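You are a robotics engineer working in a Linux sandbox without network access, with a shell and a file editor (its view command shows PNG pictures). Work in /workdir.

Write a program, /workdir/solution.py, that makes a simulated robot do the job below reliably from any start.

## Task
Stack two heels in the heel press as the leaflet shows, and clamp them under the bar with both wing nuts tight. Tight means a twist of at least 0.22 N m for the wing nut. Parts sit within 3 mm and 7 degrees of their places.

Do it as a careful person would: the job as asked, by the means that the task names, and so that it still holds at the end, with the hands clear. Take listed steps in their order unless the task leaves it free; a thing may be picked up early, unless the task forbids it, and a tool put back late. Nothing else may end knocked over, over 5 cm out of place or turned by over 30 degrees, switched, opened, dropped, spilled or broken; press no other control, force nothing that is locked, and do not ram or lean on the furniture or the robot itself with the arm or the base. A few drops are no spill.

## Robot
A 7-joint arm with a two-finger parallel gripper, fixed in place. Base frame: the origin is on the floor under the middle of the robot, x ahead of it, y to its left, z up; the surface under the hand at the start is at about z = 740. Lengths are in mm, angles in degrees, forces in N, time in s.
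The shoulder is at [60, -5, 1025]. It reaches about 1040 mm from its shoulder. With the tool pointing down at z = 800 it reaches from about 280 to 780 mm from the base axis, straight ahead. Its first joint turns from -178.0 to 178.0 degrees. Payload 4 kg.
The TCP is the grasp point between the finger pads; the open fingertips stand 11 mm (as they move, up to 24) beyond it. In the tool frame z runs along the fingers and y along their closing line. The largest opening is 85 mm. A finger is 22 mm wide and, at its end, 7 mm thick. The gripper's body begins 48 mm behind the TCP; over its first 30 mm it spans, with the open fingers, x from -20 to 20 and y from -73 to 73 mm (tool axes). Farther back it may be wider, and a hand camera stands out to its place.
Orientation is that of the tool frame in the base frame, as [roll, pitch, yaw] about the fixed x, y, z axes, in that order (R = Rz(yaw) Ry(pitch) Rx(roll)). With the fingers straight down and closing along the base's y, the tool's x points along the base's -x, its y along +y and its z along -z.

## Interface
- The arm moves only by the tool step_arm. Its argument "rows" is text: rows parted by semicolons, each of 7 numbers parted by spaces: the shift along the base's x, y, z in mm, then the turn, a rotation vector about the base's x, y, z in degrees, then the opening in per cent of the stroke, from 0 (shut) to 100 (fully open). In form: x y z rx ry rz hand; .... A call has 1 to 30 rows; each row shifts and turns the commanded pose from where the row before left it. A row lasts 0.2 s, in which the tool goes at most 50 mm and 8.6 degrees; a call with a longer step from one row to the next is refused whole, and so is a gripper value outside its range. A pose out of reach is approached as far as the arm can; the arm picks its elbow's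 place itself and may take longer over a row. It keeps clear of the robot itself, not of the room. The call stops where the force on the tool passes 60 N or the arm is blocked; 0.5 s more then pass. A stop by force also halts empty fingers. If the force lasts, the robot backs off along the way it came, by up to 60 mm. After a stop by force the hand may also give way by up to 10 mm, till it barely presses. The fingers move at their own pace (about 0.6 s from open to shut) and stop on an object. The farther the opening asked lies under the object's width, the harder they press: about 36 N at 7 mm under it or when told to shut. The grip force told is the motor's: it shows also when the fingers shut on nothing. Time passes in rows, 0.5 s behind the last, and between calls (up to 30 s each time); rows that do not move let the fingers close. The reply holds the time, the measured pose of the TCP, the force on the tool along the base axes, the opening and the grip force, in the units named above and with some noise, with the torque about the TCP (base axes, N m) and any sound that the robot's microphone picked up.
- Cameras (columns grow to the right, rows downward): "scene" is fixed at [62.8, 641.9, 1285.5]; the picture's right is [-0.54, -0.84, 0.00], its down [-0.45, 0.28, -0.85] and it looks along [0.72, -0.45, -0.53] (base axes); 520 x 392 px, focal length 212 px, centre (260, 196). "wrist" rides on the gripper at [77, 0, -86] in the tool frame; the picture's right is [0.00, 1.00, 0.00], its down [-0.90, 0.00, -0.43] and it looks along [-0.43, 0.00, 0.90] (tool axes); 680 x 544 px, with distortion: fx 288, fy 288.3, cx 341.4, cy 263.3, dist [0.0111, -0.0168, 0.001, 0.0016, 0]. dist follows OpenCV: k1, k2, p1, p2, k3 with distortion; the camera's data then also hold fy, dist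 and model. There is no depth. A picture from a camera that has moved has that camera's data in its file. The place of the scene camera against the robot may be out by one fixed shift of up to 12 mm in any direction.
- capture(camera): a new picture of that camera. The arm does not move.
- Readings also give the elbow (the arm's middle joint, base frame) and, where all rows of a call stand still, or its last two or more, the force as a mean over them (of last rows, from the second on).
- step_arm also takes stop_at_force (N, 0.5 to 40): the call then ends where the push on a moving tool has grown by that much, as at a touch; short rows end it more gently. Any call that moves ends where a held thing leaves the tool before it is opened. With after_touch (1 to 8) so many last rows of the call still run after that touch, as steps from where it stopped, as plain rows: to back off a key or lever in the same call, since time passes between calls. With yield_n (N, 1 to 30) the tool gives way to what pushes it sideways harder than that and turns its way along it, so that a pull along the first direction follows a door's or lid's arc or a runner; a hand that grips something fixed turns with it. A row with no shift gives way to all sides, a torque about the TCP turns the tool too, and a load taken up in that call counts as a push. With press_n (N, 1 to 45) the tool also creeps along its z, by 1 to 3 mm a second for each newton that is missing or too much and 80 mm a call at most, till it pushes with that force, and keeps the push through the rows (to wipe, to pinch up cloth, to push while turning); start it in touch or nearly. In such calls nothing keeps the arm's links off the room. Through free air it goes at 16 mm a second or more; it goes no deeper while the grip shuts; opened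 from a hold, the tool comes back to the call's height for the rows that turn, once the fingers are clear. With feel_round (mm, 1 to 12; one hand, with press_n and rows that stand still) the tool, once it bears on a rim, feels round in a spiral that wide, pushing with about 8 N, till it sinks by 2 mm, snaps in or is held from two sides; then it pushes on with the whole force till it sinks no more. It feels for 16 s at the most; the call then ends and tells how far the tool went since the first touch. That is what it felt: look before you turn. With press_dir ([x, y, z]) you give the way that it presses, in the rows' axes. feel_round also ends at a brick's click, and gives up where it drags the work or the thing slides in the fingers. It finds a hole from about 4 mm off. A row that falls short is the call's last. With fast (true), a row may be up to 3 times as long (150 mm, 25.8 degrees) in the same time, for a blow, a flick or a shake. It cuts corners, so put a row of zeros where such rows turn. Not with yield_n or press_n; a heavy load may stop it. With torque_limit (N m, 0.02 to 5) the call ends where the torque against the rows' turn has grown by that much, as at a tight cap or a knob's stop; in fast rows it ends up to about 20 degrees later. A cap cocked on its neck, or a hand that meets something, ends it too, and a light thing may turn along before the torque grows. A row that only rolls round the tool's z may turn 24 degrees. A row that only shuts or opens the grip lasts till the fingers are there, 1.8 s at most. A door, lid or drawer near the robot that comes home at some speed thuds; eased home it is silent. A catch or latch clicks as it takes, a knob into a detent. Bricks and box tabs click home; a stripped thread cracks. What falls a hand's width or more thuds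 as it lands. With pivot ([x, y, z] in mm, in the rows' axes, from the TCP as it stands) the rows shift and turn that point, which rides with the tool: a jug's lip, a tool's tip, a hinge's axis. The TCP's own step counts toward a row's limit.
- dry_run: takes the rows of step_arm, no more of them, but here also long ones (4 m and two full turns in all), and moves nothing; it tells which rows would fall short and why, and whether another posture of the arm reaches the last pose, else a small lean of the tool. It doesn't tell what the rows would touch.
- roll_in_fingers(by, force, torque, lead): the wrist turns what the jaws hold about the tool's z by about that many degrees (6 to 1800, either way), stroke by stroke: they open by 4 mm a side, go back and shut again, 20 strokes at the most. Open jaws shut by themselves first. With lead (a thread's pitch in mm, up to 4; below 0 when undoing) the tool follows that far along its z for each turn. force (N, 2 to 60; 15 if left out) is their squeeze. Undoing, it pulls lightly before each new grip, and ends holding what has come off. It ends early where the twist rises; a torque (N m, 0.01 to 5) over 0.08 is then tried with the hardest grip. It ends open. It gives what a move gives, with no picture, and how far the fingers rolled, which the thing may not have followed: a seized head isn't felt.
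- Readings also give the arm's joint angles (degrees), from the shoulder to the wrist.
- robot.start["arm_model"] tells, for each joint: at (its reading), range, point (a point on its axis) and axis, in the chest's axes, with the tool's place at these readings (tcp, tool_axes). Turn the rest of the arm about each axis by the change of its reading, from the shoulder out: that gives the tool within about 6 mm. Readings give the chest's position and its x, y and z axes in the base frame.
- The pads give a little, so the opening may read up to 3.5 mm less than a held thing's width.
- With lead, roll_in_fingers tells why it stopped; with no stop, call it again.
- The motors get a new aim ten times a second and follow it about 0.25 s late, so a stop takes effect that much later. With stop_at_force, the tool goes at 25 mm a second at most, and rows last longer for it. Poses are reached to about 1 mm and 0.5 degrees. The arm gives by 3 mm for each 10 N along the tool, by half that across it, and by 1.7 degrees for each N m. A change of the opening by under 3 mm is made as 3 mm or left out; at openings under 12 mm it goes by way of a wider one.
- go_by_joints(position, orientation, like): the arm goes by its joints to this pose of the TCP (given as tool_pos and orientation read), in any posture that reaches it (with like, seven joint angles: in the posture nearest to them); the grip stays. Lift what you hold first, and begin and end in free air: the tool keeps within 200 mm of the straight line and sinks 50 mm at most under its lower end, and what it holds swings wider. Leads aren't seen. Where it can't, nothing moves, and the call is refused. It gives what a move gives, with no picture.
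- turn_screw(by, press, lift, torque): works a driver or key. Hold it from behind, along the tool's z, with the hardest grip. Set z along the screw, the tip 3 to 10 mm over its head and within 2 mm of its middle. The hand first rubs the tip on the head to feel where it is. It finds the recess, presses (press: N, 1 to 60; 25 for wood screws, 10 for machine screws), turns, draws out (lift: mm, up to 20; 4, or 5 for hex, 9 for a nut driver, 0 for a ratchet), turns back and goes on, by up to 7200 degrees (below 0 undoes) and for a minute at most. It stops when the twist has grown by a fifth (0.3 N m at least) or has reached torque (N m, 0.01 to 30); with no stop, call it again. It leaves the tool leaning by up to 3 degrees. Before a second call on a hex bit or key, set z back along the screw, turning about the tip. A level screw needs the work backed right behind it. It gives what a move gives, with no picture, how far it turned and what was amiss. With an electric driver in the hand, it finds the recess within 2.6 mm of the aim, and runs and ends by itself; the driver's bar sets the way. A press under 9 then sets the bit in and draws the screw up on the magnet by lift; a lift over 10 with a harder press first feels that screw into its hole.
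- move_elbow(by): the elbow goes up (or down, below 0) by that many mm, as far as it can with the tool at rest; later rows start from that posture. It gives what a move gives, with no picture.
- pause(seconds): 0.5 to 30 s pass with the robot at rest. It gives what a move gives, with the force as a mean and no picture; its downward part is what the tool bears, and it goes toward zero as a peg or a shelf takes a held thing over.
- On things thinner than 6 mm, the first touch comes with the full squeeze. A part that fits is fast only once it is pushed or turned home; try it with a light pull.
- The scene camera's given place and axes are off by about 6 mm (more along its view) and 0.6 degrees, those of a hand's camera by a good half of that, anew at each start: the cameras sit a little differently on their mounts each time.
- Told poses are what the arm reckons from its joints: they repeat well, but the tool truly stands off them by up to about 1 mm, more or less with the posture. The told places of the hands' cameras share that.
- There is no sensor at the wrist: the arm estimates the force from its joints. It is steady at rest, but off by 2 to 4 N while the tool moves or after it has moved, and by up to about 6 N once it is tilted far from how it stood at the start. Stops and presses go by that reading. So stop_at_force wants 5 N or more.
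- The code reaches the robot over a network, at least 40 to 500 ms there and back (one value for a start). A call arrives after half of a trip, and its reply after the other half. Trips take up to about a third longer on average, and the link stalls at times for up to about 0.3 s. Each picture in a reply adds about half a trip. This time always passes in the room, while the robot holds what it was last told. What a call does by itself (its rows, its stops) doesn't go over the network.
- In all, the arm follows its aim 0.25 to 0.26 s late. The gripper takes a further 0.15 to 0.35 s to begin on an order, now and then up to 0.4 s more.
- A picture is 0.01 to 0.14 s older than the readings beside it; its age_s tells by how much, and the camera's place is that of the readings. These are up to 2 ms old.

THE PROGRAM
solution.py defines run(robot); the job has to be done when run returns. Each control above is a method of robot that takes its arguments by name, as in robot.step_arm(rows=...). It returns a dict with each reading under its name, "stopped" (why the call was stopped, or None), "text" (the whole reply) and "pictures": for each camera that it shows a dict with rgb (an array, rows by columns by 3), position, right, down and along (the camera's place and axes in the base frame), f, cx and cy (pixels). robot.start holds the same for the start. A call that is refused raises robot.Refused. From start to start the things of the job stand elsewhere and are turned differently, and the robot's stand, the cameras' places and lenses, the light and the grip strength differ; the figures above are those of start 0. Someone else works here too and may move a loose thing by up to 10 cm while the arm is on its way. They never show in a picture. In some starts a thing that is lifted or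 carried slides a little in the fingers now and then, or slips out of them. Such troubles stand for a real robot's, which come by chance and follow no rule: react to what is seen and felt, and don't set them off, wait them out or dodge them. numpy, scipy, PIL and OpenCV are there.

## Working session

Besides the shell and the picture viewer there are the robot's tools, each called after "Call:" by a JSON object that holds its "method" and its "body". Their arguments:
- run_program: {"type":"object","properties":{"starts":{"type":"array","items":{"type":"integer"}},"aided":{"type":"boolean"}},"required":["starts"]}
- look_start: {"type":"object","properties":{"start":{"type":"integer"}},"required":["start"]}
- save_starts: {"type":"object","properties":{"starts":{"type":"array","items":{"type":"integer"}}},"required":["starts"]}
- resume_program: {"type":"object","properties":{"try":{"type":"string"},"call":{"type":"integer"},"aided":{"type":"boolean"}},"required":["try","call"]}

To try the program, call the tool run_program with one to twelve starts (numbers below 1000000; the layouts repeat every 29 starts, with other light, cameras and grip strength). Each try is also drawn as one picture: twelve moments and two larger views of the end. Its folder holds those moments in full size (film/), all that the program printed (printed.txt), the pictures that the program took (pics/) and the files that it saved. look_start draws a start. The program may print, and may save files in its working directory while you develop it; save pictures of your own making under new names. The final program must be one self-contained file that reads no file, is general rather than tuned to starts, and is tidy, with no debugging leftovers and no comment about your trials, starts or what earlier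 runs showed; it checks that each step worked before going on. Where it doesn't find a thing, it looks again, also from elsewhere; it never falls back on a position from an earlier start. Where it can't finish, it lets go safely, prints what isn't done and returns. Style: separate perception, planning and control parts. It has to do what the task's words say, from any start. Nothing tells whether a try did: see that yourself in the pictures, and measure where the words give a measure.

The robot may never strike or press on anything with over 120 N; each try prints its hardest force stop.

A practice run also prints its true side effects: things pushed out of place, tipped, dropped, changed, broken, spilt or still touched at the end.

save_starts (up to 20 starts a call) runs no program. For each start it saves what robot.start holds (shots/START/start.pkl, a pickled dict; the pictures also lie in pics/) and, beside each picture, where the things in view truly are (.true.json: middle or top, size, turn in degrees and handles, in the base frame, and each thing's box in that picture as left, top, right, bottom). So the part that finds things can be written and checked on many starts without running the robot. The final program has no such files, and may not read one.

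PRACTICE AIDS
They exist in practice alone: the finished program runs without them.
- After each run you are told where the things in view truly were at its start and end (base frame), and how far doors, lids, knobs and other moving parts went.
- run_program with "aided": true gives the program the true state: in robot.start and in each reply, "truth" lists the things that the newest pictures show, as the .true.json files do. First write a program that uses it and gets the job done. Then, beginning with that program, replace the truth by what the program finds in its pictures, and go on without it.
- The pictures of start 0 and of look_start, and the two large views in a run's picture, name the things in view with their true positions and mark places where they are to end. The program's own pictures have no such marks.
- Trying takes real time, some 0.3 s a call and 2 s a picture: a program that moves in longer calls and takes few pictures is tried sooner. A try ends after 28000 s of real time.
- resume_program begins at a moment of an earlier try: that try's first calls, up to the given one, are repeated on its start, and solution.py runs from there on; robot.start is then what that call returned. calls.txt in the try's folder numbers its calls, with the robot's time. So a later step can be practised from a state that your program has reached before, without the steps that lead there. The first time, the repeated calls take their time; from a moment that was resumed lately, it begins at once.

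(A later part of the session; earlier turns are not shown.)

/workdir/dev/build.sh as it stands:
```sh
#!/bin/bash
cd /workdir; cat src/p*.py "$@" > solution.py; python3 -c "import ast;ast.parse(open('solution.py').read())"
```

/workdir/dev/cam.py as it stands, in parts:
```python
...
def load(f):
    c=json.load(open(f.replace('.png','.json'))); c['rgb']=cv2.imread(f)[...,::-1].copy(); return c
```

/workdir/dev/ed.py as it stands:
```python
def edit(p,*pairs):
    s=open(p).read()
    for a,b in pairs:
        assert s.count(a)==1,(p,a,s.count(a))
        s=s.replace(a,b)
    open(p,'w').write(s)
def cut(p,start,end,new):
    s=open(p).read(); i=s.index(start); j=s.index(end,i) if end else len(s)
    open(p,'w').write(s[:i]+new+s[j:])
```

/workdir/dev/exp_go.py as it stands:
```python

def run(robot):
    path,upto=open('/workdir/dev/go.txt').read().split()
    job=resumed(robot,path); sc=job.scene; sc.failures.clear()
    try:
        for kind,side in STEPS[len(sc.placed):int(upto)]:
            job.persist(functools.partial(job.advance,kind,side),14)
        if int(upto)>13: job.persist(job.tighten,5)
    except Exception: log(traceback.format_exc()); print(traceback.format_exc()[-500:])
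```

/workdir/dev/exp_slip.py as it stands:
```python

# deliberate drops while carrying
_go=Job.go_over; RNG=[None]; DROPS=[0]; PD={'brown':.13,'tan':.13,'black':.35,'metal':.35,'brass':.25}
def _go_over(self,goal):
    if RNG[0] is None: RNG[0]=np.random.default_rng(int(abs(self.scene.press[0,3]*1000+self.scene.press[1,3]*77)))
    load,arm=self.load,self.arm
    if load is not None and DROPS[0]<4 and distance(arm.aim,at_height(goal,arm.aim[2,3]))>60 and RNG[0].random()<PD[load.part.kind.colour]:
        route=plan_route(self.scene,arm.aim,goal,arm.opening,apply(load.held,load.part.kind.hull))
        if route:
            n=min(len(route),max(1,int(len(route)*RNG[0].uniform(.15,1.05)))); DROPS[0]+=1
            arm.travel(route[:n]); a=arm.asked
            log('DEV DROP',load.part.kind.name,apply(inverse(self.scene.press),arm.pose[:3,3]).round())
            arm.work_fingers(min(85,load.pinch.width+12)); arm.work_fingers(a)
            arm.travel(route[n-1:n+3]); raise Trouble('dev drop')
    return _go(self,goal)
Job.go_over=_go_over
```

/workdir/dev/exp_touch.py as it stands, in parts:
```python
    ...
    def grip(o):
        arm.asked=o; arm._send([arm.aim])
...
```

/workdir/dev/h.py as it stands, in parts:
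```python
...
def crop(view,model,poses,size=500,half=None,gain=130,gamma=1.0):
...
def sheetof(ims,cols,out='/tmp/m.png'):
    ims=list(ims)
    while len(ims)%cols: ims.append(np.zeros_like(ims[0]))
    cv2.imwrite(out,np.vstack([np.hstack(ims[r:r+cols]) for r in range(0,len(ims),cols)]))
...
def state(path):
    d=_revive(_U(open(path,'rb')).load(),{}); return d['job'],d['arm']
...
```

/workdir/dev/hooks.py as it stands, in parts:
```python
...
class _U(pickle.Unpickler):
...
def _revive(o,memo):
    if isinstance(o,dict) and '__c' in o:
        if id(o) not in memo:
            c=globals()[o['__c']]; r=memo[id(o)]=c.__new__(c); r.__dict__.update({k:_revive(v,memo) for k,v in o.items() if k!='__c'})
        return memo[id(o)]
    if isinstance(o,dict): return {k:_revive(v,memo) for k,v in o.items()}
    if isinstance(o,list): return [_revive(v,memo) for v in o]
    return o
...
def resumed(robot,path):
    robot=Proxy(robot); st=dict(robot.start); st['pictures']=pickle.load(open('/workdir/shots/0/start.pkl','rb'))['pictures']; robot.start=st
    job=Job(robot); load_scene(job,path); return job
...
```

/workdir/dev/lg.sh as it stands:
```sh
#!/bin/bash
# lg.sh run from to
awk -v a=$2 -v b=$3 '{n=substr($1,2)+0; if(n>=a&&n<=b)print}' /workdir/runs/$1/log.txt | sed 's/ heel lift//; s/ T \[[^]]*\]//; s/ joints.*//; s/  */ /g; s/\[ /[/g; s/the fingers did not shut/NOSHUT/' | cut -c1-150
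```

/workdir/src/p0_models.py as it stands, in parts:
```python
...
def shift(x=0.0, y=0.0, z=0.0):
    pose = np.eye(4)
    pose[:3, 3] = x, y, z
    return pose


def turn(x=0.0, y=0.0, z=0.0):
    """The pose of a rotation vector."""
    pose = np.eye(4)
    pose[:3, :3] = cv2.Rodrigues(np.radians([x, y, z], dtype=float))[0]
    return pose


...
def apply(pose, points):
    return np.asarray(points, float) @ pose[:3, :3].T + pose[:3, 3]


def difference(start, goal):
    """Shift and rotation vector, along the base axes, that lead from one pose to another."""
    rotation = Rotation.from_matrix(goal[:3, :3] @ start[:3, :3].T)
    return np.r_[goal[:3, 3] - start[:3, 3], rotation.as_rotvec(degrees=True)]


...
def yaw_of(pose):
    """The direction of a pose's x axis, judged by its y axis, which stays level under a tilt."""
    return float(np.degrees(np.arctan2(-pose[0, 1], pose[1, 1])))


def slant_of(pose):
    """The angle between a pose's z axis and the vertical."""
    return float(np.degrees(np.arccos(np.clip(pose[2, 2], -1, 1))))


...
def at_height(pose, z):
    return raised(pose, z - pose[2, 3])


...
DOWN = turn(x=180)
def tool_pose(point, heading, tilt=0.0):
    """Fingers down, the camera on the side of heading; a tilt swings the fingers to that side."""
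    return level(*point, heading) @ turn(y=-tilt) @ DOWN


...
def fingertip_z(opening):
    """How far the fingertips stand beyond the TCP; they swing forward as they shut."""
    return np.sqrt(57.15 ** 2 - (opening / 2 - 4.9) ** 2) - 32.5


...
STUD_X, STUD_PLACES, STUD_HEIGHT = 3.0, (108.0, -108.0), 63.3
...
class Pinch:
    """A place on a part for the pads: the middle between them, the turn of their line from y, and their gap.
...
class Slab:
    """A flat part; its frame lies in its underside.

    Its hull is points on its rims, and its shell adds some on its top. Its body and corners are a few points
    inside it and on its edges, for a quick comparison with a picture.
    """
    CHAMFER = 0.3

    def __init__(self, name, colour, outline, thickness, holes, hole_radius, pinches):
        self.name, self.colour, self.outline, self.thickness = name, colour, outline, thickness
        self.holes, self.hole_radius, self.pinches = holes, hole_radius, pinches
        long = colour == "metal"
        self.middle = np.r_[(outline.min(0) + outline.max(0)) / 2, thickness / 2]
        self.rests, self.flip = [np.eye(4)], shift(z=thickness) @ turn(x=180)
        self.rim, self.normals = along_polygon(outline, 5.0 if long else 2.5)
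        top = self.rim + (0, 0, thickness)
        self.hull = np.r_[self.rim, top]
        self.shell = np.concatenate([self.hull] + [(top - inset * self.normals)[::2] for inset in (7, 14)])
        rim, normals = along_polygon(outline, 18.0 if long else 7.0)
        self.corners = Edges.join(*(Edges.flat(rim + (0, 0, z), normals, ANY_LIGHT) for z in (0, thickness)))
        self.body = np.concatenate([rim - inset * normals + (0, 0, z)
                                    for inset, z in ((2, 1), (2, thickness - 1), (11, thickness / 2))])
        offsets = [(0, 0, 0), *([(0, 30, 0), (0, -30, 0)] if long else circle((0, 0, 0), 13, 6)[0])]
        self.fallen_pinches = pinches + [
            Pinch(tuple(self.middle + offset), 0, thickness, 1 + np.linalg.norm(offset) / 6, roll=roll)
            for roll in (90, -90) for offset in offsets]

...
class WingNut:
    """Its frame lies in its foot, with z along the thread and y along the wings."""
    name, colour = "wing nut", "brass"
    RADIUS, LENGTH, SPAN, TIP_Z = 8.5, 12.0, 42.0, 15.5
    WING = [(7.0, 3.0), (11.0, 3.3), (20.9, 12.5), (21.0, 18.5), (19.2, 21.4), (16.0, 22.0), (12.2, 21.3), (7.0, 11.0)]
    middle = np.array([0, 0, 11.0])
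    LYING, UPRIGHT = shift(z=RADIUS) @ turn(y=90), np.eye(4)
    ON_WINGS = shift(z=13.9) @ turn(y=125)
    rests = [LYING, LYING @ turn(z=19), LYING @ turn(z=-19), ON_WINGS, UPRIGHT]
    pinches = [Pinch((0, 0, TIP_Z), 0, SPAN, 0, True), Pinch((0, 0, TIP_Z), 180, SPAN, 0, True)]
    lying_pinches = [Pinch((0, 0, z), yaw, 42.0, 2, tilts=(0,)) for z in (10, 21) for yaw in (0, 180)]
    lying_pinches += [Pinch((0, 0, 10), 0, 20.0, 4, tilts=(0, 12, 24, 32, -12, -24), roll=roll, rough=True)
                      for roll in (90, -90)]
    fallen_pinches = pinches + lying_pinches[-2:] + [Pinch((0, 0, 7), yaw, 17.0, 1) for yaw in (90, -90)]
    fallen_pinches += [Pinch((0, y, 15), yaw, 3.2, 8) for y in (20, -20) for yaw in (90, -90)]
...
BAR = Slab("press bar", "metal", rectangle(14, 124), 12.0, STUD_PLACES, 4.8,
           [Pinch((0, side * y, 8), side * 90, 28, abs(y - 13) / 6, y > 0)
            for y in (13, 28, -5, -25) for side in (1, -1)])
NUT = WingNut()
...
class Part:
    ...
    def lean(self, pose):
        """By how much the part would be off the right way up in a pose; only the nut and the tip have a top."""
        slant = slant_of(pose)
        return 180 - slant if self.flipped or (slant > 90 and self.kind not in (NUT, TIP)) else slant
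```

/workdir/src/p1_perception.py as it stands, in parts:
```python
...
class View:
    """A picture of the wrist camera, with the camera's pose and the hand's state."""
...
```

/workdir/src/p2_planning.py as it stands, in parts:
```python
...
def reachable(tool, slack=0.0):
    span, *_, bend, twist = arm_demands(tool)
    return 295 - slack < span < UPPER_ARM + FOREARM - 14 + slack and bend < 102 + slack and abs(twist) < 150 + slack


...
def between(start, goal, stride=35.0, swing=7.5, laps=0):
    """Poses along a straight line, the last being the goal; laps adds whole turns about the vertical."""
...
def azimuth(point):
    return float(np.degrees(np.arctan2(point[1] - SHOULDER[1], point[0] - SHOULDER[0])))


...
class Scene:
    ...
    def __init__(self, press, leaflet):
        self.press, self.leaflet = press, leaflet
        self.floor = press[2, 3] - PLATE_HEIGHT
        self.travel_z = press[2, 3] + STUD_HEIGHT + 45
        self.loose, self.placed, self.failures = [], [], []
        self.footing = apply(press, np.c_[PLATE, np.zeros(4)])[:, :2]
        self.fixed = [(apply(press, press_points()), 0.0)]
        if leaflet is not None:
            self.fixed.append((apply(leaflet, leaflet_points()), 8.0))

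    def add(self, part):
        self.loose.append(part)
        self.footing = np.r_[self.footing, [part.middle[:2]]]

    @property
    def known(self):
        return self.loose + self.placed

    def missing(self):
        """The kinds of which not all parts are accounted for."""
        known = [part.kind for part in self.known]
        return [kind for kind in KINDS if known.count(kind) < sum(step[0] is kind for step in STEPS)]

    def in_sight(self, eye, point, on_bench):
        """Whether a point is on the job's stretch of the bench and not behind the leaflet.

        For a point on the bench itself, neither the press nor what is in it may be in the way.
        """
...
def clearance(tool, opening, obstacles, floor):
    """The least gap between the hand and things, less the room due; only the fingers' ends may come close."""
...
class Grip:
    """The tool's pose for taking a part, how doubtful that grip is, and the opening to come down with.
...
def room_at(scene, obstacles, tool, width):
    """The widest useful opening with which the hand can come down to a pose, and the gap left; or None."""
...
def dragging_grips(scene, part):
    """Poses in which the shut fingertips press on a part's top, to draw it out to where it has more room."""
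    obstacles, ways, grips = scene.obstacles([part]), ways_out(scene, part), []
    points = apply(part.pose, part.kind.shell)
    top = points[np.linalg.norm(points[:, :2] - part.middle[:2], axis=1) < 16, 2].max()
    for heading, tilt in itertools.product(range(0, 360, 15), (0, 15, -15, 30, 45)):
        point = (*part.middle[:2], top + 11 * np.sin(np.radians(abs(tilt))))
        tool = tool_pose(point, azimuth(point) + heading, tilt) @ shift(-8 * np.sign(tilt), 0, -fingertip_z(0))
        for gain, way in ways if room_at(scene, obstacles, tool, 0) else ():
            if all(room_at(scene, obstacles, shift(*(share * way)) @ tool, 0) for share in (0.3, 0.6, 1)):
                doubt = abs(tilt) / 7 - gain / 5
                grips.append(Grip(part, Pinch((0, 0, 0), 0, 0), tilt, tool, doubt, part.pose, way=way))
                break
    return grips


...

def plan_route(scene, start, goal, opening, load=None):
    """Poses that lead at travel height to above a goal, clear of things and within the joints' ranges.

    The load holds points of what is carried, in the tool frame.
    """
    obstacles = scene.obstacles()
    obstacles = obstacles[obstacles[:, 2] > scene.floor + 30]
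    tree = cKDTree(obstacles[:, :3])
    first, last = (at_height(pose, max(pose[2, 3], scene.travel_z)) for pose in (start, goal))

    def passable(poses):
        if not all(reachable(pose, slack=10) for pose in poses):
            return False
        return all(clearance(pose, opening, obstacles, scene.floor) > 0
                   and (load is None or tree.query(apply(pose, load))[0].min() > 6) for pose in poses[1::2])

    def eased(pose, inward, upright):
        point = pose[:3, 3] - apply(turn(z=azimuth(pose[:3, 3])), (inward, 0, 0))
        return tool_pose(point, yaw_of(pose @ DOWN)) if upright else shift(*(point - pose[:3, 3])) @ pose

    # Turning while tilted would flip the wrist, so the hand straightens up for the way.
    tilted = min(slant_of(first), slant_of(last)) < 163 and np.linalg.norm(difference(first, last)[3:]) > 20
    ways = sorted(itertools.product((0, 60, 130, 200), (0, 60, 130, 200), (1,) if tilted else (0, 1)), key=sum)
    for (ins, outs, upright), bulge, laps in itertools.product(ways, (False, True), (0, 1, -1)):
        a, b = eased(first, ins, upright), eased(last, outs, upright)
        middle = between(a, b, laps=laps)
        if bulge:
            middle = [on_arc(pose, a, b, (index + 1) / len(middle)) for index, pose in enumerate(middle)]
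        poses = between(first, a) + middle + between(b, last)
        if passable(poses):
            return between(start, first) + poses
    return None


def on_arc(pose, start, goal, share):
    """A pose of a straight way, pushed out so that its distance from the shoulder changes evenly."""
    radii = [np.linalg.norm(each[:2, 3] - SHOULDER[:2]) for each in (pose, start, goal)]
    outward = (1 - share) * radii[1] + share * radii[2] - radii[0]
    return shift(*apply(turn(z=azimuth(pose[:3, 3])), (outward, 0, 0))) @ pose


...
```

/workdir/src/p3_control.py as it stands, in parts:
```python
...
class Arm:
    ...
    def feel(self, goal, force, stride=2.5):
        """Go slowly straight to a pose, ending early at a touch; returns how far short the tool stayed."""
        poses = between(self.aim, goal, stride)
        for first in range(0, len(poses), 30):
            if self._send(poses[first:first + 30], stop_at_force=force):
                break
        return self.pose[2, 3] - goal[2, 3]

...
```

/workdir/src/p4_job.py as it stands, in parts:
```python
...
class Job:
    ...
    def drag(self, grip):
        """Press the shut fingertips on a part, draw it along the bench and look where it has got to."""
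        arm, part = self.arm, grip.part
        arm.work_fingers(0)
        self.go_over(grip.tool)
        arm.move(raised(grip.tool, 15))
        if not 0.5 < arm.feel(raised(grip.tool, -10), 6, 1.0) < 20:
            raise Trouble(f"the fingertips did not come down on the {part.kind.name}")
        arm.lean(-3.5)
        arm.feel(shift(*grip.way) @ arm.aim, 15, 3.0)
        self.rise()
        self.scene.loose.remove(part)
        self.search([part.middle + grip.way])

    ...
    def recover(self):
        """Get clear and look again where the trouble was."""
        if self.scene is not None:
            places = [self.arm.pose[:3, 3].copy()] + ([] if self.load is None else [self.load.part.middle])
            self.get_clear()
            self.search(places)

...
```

```bash
cd /workdir && dev/lg.sh 033_start33 0 999 | cut -c1-170; echo /workdir/runs/030_start33/state/406.pkl 13 > dev/go.txt
```

```text
[368] === advance wing nut 1 clock 794.6 real 612
[372] rest aim wing nut moved [1.24 -0.39 -0.23 13.85 15.26 4.48]
[372] DRAG wing nut [603.23 154.44 747.65] tilt 0 way [30.61 73.91 0. ]
[376] stop_a=6 pos [603.4, 154.2, 780.7] F [1.8, -0.3, 0.2] w 0.0 stopped in row 19: touch
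[378] stop_a=15 pos [633.6, 228.3, 777.1] F [-0.7, -0.4, 0.5] w 0.0 
[379] search [[634. 228. 748.]] missing ['wing nut']
[381] parts wing[605, 159]
[381] === advance wing nut 1 clock 855.1 real 674
[384] rest aim wing nut moved [0.83 -1.12 -1.85 -23.11 34.53 -5.51]
[384] take wing nut [605.92 158.22 746.18] slant 122 tilt 0 roll 0 pinch 0 20.0 open 29.0
[388] stop_a=8 pos [605.6, 157.8, 763.9] F [-0.7, 1.7, 0.6] w 28.8 
[390] set down slant 122 tool slant 0
[393] stop_a=6 pos [465.8, 319.6, 764.0] F [0.6, -0.1, 0.8] w 20.5 stopped in row 30: touch
[395] search [[467. 320. 746.]] missing ['wing nut']
[397] parts wing[468, 319]
[397] === advance wing nut 1 clock 897.0 real 708
[400] rest aim wing nut moved [-1.81 1.02 -2. -9.14 19.04 5.88]
[400] take wing nut [466.23 320.41 746.01] slant 124 tilt -30 roll 0 pinch 0 42.0 open 56.0
[403] stop_a=8 pos [472.2, 318.3, 764.0] F [-1.0, 0.5, 1.6] w 56.3 
[405] set down slant 32 tool slant 62
[408] stop_a=6 pos [448.5, 316.9, 760.1] F [-0.7, 2.6, -0.1] w 41.6 stopped in row 17: touch
[410] === advance wing nut 1 clock 931.0 real 733
[412] rest aim wing nut moved [-14.05 2.11 -3.11 2.47 -32.1 -0.17]
[412] take wing nut [452.47 321.81 750.39] slant 0 tilt 0 roll 0 pinch 0 42.0 open 56.0
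[415] stop_a=8 pos [452.3, 322.1, 768.1] F [-1.4, 0.9, 0.4] w 56.3 
[418] held wing nut sup 0.92 seen 0.88 moved [0.79 -0.01 0.01 0.05 0.17 -0.27] w 41.6
[420] held wing nut sup 0.94 seen 0.88 moved [0.02 -0.07 0.01 0.05 0.05 -0.1 ] w 41.6
[422] stop_a=6 pos [529.6, -8.8, 846.1] F [-0.1, 2.7, -2.5] w 41.6 stopped in row 16: touch
[424] torque=0.45 pos [530.5, -7.6, 845.2] F [0.5, 1.2, 2.8] w 41.6 
```

Call:
{"method": "resume_program", "body": {"try": "030_start33", "call": 406}}

```text
start 33: the program ran to its end; ended at 1110 s after 75 calls; force stops 0; side effects: none; picture: runs/034_start33/film.png
truly, at the start (base frame, mm): largest heel lift middle [719.0, 361.0, 744.0], turned 20.0 degrees; large heel lift middle [362.0, -269.0, 744.0], turned -6.0 degrees; medium heel lift middle [622.0, 511.0, 744.0], turned -144.0 degrees; small heel lift middle [513.0, -85.0, 744.0], turned 111.0 degrees; rubber heel tip middle [408.0, 364.0, 744.0], turned -2.0 degrees; largest heel lift middle [481.0, -187.0, 744.0], turned -54.0 degrees; large heel lift middle [452.0, 525.0, 744.0], turned -73.0 degrees; medium heel lift middle [402.0, -71.0, 744.0], turned 180.0 degrees; small heel lift middle [511.0, 348.0, 744.0], turned 115.0 degrees; rubber heel tip middle [604.0, -196.0, 744.0], turned 112.0 degrees; press bar middle [382.0, 160.0, 746.0], turned -87.0 degrees; wing nut middle [640.0, 288.0, 748.0], turned -5.0 degrees; wing nut middle [603.0, 155.0, 748.0], turned 144.0 degrees; heel leaflet middle [796.0, -8.0, 873.0], turned -77.0 degrees
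truly, at the end (base frame, mm): largest heel lift middle [537.0, 54.0, 760.0], turned -90.0 degrees; large heel lift middle [534.0, 54.0, 769.0], turned -90.0 degrees; medium heel lift middle [533.0, 146.0, 778.0], turned -89.0 degrees; small heel lift middle [530.0, 54.0, 787.0], turned -88.0 degrees; rubber heel tip middle [529.0, 146.0, 796.0], turned -90.0 degrees; largest heel lift middle [536.0, 146.0, 760.0], turned -90.0 degrees; large heel lift middle [534.0, 146.0, 769.0], turned -89.0 degrees; medium heel lift middle [532.0, 54.0, 778.0], turned -90.0 degrees; rubber heel tip middle [529.0, 54.0, 796.0], turned -90.0 degrees; press bar middle [529.0, 99.0, 805.0], turned 90.0 degrees; wing nut middle [530.0, 208.0, 828.0], turned 56.0 degrees; wing nut middle [530.0, -8.0, 827.0], turned -40.0 degrees; heel leaflet middle [796.0, -8.0, 873.0], turned -77.0 degrees
Trouble: the arm did not get through (it fell short).
```

```bash
cd /workdir && dev/lg.sh 034_start33 0 999 | cut -c1-170
```

```text
[406] === advance wing nut 1 clock 903.9 real 81
[406] take wing nut [594.27 163.81 751.6 ] slant 93 tilt 15 roll 3 askew pinch 0 20.0 open 29.0
[408] TROUBLE in take the arm did not get through (it fell short)
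[408] TROUBLE in advance the arm did not get through (it fell short)
[408] RECOVER 29.1 29.0 False
[411] search [[594. 164. 856.]] missing []
[421] inspect wing nut [598. 164. 748.] 4 (array([598.82, 164.99, 747.2 ]), 'slant 89', '', '')
[421] parts wing[599, 165]
[421] === advance wing nut 1 clock 933.7 real 111
[424] rest aim wing nut moved [0.03 -0.95 0.29 7.97 8.75 2.53]
[424] DRAG wing nut [598.85 164.05 747.49] tilt 0 way [30.61 73.91 0. ]
[428] stop_a=6 pos [599.2, 164.7, 779.7] F [0.6, 1.3, 0.1] w 0.0 stopped in row 21: touch
[430] stop_a=15 pos [629.6, 238.1, 775.7] F [-1.3, 1.4, -0.9] w 0.0 
[431] search [[629. 238. 747.]] missing ['wing nut']
[433] parts wing[602, 167]
[433] === advance wing nut 1 clock 993.3 real 168
[436] rest aim wing nut moved [1.04 -0.5 -1.74 -24.22 38.26 -9.28]
[436] take wing nut [602.99 166.43 746.23] slant 122 tilt 0 roll 0 pinch 0 20.0 open 25.0
[439] stop_a=8 pos [602.5, 166.0, 763.8] F [-0.8, 1.6, 0.2] w 25.0 
[441] set down slant 122 tool slant 0
[444] stop_a=6 pos [465.8, 320.2, 763.8] F [-0.1, 2.4, 0.3] w 20.8 stopped in row 30: touch
[446] search [[467. 320. 746.]] missing ['wing nut']
[448] parts wing[466, 320]
[448] === advance wing nut 1 clock 1034.2 real 201
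[451] rest aim wing nut moved [0.98 0.18 -1.25 -16.02 45.86 8.38]
[451] === advance wing nut 1 clock 1041.0 real 206
[453] rest aim wing nut moved [-1.52 0.35 -0.72 0.78 -1.08 1.94]
[453] take wing nut [465.9 320.23 746.04] slant 125 tilt -30 roll 0 pinch 0 42.0 open 56.0
[456] stop_a=8 pos [472.2, 318.4, 764.0] F [1.4, 1.4, -1.2] w 56.3 
[458] set down slant 33 tool slant 62
[461] stop_a=6 pos [448.4, 316.5, 760.0] F [-0.2, 2.9, -0.1] w 41.6 stopped in row 18: touch
[463] === advance wing nut 1 clock 1072.2 real 230
[465] rest aim wing nut moved [-13.85 -2.36 -3.08 4.2 -32.61 10.65]
[465] take wing nut [452.67 317.35 750.44] slant 0 tilt 0 roll 0 pinch 0 42.0 open 56.0
[468] stop_a=8 pos [452.5, 317.6, 768.0] F [0.2, 0.4, -1.1] w 56.3 
[471] held wing nut sup 0.94 seen 0.88 moved [1.07 -0.07 0.01 0.04 0.06 -0.33] w 41.6
[473] held wing nut sup 0.95 seen 0.88 moved [0.02 0. 0.01 0.07 0.01 0.02] w 41.6
[475] stop_a=6 pos [529.3, -9.0, 845.8] F [-0.3, 2.3, -0.3] w 41.6 stopped in row 16: touch
[477] torque=0.45 pos [530.7, -7.4, 844.7] F [0.8, -1.5, 4.6] w 41.6 
```

```bash
cd /workdir; head -5 runs/034_start33/joints.txt | cut -c1-200; echo; grep "^40[3-9] \|^410 " runs/030_start33/joints.txt | cut -c1-200; sed -n '403,410p' runs/030_start33/calls.txt; ls runs/034_start33 runs/034_start33/film; head -8 runs/034_start33/calls.txt; grep -n "wing nut" runs/034_start33/printed.txt | head
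```

```text
407 step_arm [401.9, 177.9, 916.8] [-179.9, -18.0, 17.0] [-20.5, 22.3, -64.9, 124.7, 48.0, 37.5, -59.7] [202.1, -63.1, 1415.9] 29.1 908.0
408 step_arm [594.0, 164.5, 856.1] [176.5, -14.8, -5.2] [-2.9, 45.6, -43.4, 91.9, 53.7, 53.4, -67.8] [357.1, -21.9, 1322.1] 29.1 911.7
409 step_arm [593.9, 164.5, 855.9] [176.5, -14.8, -5.2] [-2.9, 45.7, -43.4, 91.8, 53.7, 53.4, -67.8] [357.1, -21.9, 1322.1] 29.1 913.2
410 step_arm [594.0, 164.5, 856.0] [176.5, -14.8, -5.2] [-2.9, 45.7, -43.4, 91.8, 53.7, 53.4, -67.8] [357.1, -21.9, 1322.1] 37.1 914.3
411 step_arm [593.8, 164.6, 863.8] [176.5, -14.8, -5.2] [-3.2, 45.0, -43.8, 91.4, 52.9, 54.2, -67.0] [354.1, -23.1, 1324.9] 37.1 916.0

403 step_arm [442.9, 44.0, 923.8] [-179.7, -18.1, 16.8] [-53.8, 27.3, -75.3, 123.9, 45.1, 37.6, -32.5] [162.9, -156.9, 1402.1] 46.4 899.8
405 step_arm [402.0, 178.1, 924.2] [180.0, -18.0, 17.2] [-21.8, 21.6, -66.2, 123.9, 45.9, 38.4, -57.4] [194.9, -63.9, 1418.1] 46.4 902.6
407 step_arm [401.9, 178.1, 924.1] [180.0, -18.0, 17.2] [-21.8, 21.6, -66.2, 123.9, 45.9, 38.4, -57.4] [194.9, -63.9, 1418.1] 29.1 911.2
408 step_arm [594.2, 164.8, 864.2] [176.6, -15.1, -5.4] [-2.8, 44.7, -43.2, 91.7, 52.8, 53.6, -67.2] [351.9, -22.0, 1326.9] 29.1 914.9
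409 step_arm [594.1, 164.8, 787.1] [176.6, -15.1, -5.3] [0.2, 51.0, -37.6, 95.1, 60.5, 45.4, -75.2] [384.0, -6.0, 1293.1] 29.1 916.7
410 step_arm [594.1, 163.6, 767.0] [176.6, -15.1, -5.3] [1.1, 52.6, -35.6, 95.6, 62.5, 43.1, -77.2] [391.8, -0.0, 1283.0] 29.1 918.9
403 899.8 s step_arm
404 900.0 s capture
405 902.6 s step_arm
406 902.8 s capture
407 911.2 s step_arm
408 914.9 s step_arm
409 916.7 s step_arm
410 918.9 s step_arm
runs/034_start33:
calls.txt
film
film.png
fits
joints.txt
log.txt
ov
pics
printed.txt
solution.py
state
views.pkl

runs/034_start33/film:
00_793s.png
01_836s.png
02_836s.png
03_881s.png
04_928s.png
05_928s.png
06_978s.png
07_978s.png
08_1031s.png
09_1086s.png
10_1086s.png
11_1110s.png
1 1.5 s step_arm
2 9.4 s go_by_joints
3 9.6 s capture
4 12.9 s step_arm
5 13.1 s capture
6 17.3 s step_arm
7 17.5 s capture
8 20.4 s step_arm
```

```bash
cd /workdir && ls runs/034_start33/pics | grep png | tail -32 | tr '\n' ' '; cat > /tmp/a.py <<'E'
exec(open('/workdir/dev/h.py').read())
j,a=state('/workdir/runs/030_start33/state/406.pkl'); sc=j['scene']; nut=[p for p in sc.placed if p.kind is NUT][0]
print(yaw_of(nut.pose))
ims=[]
for run,f in (('030_start33','406_fallen.pk'),('034_start33','421_fallen.pk')):
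    d=_revive(_U(open(f'/workdir/runs/{run}/fits/{f}','rb')).load(),{})
    for v in d['views'][:3]: ims.append(crop(View(*v),NUT.edges,[nut.pose],330,50))
sheetof(ims,3)
E
python3 /tmp/a.py
```

```text
460_wrist.png 467_wrist.png 469_wrist.png 472_wrist.png 474_wrist.png 476_wrist.png 479_wrist.png 489_wrist.png 492_wrist.png 505_wrist.png 508_wrist.png 510_wrist.png 522_wrist.png 529_wrist.png 531_wrist.png -104.9421625054073
```

View /tmp/m.png

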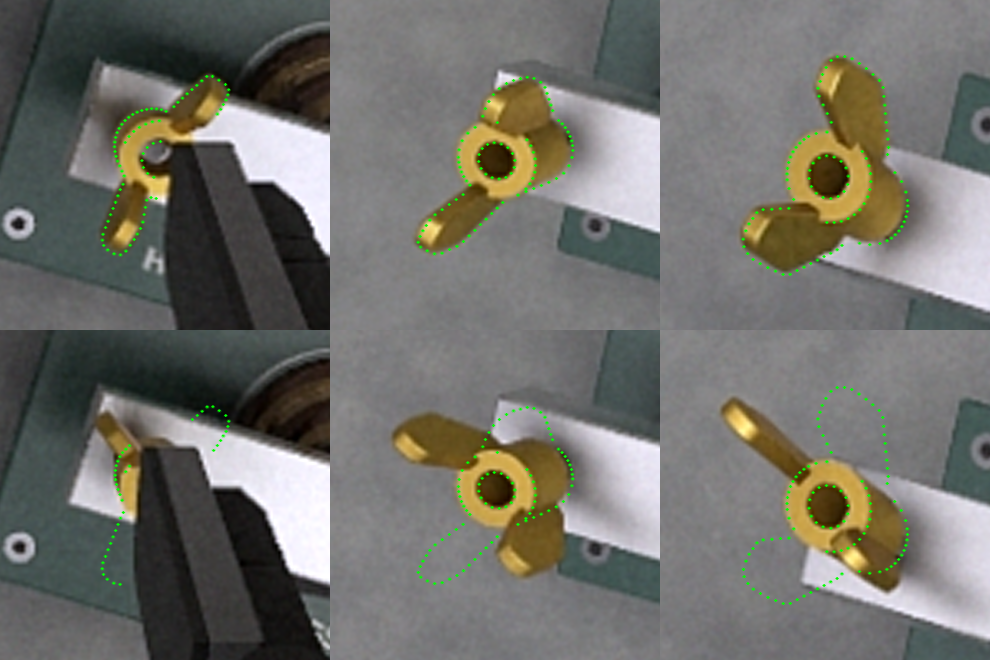

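```bash
cd /workdir
cat > /tmp/e.py <<'E'
exec(open('/workdir/dev/ed.py').read())
edit('src/p2_planning.py',
("""        self.travel_z = press[2, 3] + STUD_HEIGHT + 45
""",""),
("""    def missing(self):""","""    @property
    def travel_z(self):
        \"\"\"The height at which the TCP passes over the studs, and over a nut that is on one.\"\"\"
        return self.press[2, 3] + STUD_HEIGHT + 45 + 13 * any(part.kind is NUT for part in self.placed)

    def missing(self):"""),
("""    points = apply(part.pose, part.kind.shell)
    top = points[np.linalg.norm(points[:, :2] - part.middle[:2], axis=1) < 16, 2].max()
""","""    points, (x, y, _) = apply(part.pose, part.kind.shell), apply(part.pose, part.kind.core)
    point = x, y, points[np.linalg.norm(points[:, :2] - (x, y), axis=1) < 16, 2].max()
"""),
("""        point = (*part.middle[:2], top + 11 * np.sin(np.radians(abs(tilt))))
        tool = tool_pose(point, azimuth(point) + heading, tilt) @ shift(-8 * np.sign(tilt), 0, -fingertip_z(0))
""","""        tool = tool_pose(point, azimuth(point) + heading, tilt) @ shift(11 * np.sign(tilt), 0, -fingertip_z(0))
"""),
("doubt = abs(tilt) / 7 - gain / 5","doubt = abs(tilt) / 3 - gain / 5"))
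cut('src/p2_planning.py','def plan_route(','def on_arc(','''def plan_route(scene, start, goal, opening, load=None):
    """Poses that lead at travel height, or else higher, to above a goal, clear of things and within the joints' ranges.

    The load holds points of what is carried, in the tool frame.
    """
    obstacles = scene.obstacles()
    obstacles = obstacles[obstacles[:, 2] > scene.floor + 30]
    tree = cKDTree(obstacles[:, :3])

    def passable(poses):
        if not all(reachable(pose, slack=10) for pose in poses):
            return False
        return all(clearance(pose, opening, obstacles, scene.floor) > 0
                   and (load is None or tree.query(apply(pose, load))[0].min() > 6)
                   for a, b in zip(poses, poses[1:]) for pose in between(a, b, 12))

    def eased(pose, inward, upright):
        point = pose[:3, 3] - apply(turn(z=azimuth(pose[:3, 3])), (inward, 0, 0))
        return tool_pose(point, yaw_of(pose @ DOWN)) if upright else shift(*(point - pose[:3, 3])) @ pose

    # Turning while tilted would flip the wrist, so the hand straightens up for the way.
    tilted = min(slant_of(start), slant_of(goal)) < 163 and np.linalg.norm(difference(start, goal)[3:]) > 20
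    ways = sorted(itertools.product((0, 60, 130, 200), (0, 60, 130, 200), (1,) if tilted else (0, 1)), key=sum)
    for extra, (ins, outs, upright), bulge, laps in itertools.product((0, 50), ways, (False, True), (0, 1, -1)):
        first, last = (at_height(pose, max(pose[2, 3], scene.travel_z + extra)) for pose in (start, goal))
        a, b = eased(first, ins, upright), eased(last, outs, upright)
        middle = between(a, b, laps=laps)
        if bulge:
            middle = [on_arc(pose, a, b, (index + 1) / len(middle)) for index, pose in enumerate(middle)]
        poses = between(first, a) + middle + between(b, last)
        if passable(poses):
            return between(start, first) + poses
    return None


''')
edit('src/p0_models.py',
("""    inside it and on its edges, for a quick comparison with a picture.
""","""    inside it and on its edges, for a quick comparison with a picture. Over its core it can be pressed on.
"""),
("        self.middle = np.r_[(outline","        self.middle = self.core = np.r_[(outline"),
("    middle = np.array([0, 0, 11.0])\n","    middle, core = np.array([0, 0, 11.0]), np.array([0, 0, 5.0])\n"))
edit('src/p4_job.py',("arm.lean(-3.5)\n        arm.feel(shift(*grip.way)","arm.lean(-4.5)\n        arm.feel(shift(*grip.way)"))
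E
python3 /tmp/e.py; grep -n "travel_z" src/*.py | cut -c1-150
cat > dev/exp_drag.py <<'E'

def run(robot):
    job=resumed(robot,'/workdir/runs/030_start32/state/217.pkl'); arm,sc=job.arm,job.scene
    def drag(kind,near,way,tilt,hd):
        part=min((p for p in sc.loose if p.kind is kind),key=lambda p:np.linalg.norm(p.middle[:2]-near))
        points,(x,y,_)=apply(part.pose,part.kind.shell),apply(part.pose,part.kind.core)
        point=x,y,points[np.linalg.norm(points[:,:2]-(x,y),axis=1)<16,2].max()
        tool=tool_pose(point,azimuth(point)+hd,tilt)@shift(11*np.sign(tilt),0,-fingertip_z(0))
        ob=sc.obstacles([part])
        if not (room_at(sc,ob,tool,0) and room_at(sc,ob,shift(*way)@tool,0)): print('no room'); return near
        m=part.middle; local=np.array(way)@part.pose[:3,:3]
        try: job.drag(Grip(part,Pinch((0,0,0),0,0),tilt,tool,0,part.pose,way=np.array(way,float)))
        except Trouble as e: print(e); job.recover()
        q=min((p for p in sc.loose if p.kind is kind),key=lambda q:np.linalg.norm(q.middle-m-way)); print(q.kind.name,'tilt',tilt,'asked',way,'local',local.round(),'got',(q.middle-m).round(),'slant %.0f'%slant_of(q.pose)); return q.middle[:2]
    n=(698,-88)
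    for way,tilt,hd in (((-15,-20,0),15,90),((0,25,0),30,90),((0,-25,0),-15,90)): n=drag(BAR,n,way,tilt,hd)
    n=(608,168)
    for way,tilt,hd in (((-40,30,0),0,0),((0,50,0),0,60),((-50,0,0),0,-60),((0,-50,0),15,0),((40,30,0),0,90),((-30,30,0),30,0),((30,-30,0),0,0)): n=drag(NUT,n,way,tilt,hd)
E
dev/build.sh dev/hooks.py dev/exp_drag.py
```

```text
src/p2_planning.py:111:    def travel_z(self):
src/p2_planning.py:226:    if not (reachable(tool) and reachable(at_height(tool, scene.travel_z))):
src/p2_planning.py:416:    poses = [overlook(apply(frame, (x, y, 0)), azimuth(point), scene.travel_z + 60)
src/p2_planning.py:423:    return at_height(tool @ shift(z=-110), scene.travel_z)
src/p2_planning.py:450:        first, last = (at_height(pose, max(pose[2, 3], scene.travel_z + extra)) for pose in (start, goal))
src/p4_job.py:175:        if arm.aim[2, 3] < self.scene.travel_z - 5:
src/p4_job.py:177:            arm.travel(first + between(first[-1], at_height(arm.aim, self.scene.travel_z), 20))
src/p4_job.py:182:        point = apply(level(*SHOULDER[:2], 0, heading), (580, 0, self.scene.travel_z + 70))
```

Call:
{"method": "resume_program", "body": {"try": "030_start32", "call": 217}}

```text
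start 32: the program ran to its end; ended at 656 s after 67 calls; force stops 0; side effects: none; picture: runs/035_start32/film.png
truly, at the start (base frame, mm): largest heel lift middle [498.0, 337.0, 744.0], turned 72.0 degrees; large heel lift middle [435.0, -140.0, 744.0], turned -24.0 degrees; medium heel lift middle [621.0, 250.0, 744.0], turned 141.0 degrees; small heel lift middle [514.0, -373.0, 744.0], turned 42.0 degrees; rubber heel tip middle [488.0, 231.0, 744.0], turned 141.0 degrees; largest heel lift middle [603.0, -337.0, 744.0], turned -119.0 degrees; large heel lift middle [532.0, 155.0, 744.0], turned 2.0 degrees; medium heel lift middle [436.0, -398.0, 744.0], turned 81.0 degrees; small heel lift middle [427.0, -62.0, 744.0], turned -102.0 degrees; rubber heel tip middle [582.0, -451.0, 744.0], turned 157.0 degrees; press bar middle [670.0, -101.0, 746.0], turned 90.0 degrees; wing nut middle [608.0, 168.0, 748.0], turned -139.0 degrees; wing nut middle [460.0, 7.0, 748.0], turned -14.0 degrees
truly, at the end (base frame, mm): 
no room
no room
no room
wing nut tilt 0 asked (-40, 30, 0) local [ 0. 13. 48.] got [-40.  28.  -0.] slant 87
wing nut tilt 0 asked (0, 50, 0) local [-11. -30.  39.] got [ 2. 49. -0.] slant 89
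wing nut tilt 0 asked (-50, 0, 0) local [15. 35. 32.] got [-41.   0.   0.] slant 88
wing nut tilt 15 asked (0, -50, 0) local [  5.  33. -37.] got [-4.  7. -0.] slant 109
wing nut tilt 0 asked (40, 30, 0) local [ -3. -49. -11.] got [-1.  5.  0.] slant 92
wing nut tilt 30 asked (-30, 30, 0) local [ 0. -5. 42.] got [-27.  30.  -0.] slant 87
wing nut tilt 0 asked (30, -30, 0) local [  0.   6. -42.] got [ 9. -6.  3.] slant 0
```

```bash
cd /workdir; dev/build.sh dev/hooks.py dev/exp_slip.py
```

```text
(no output)
```

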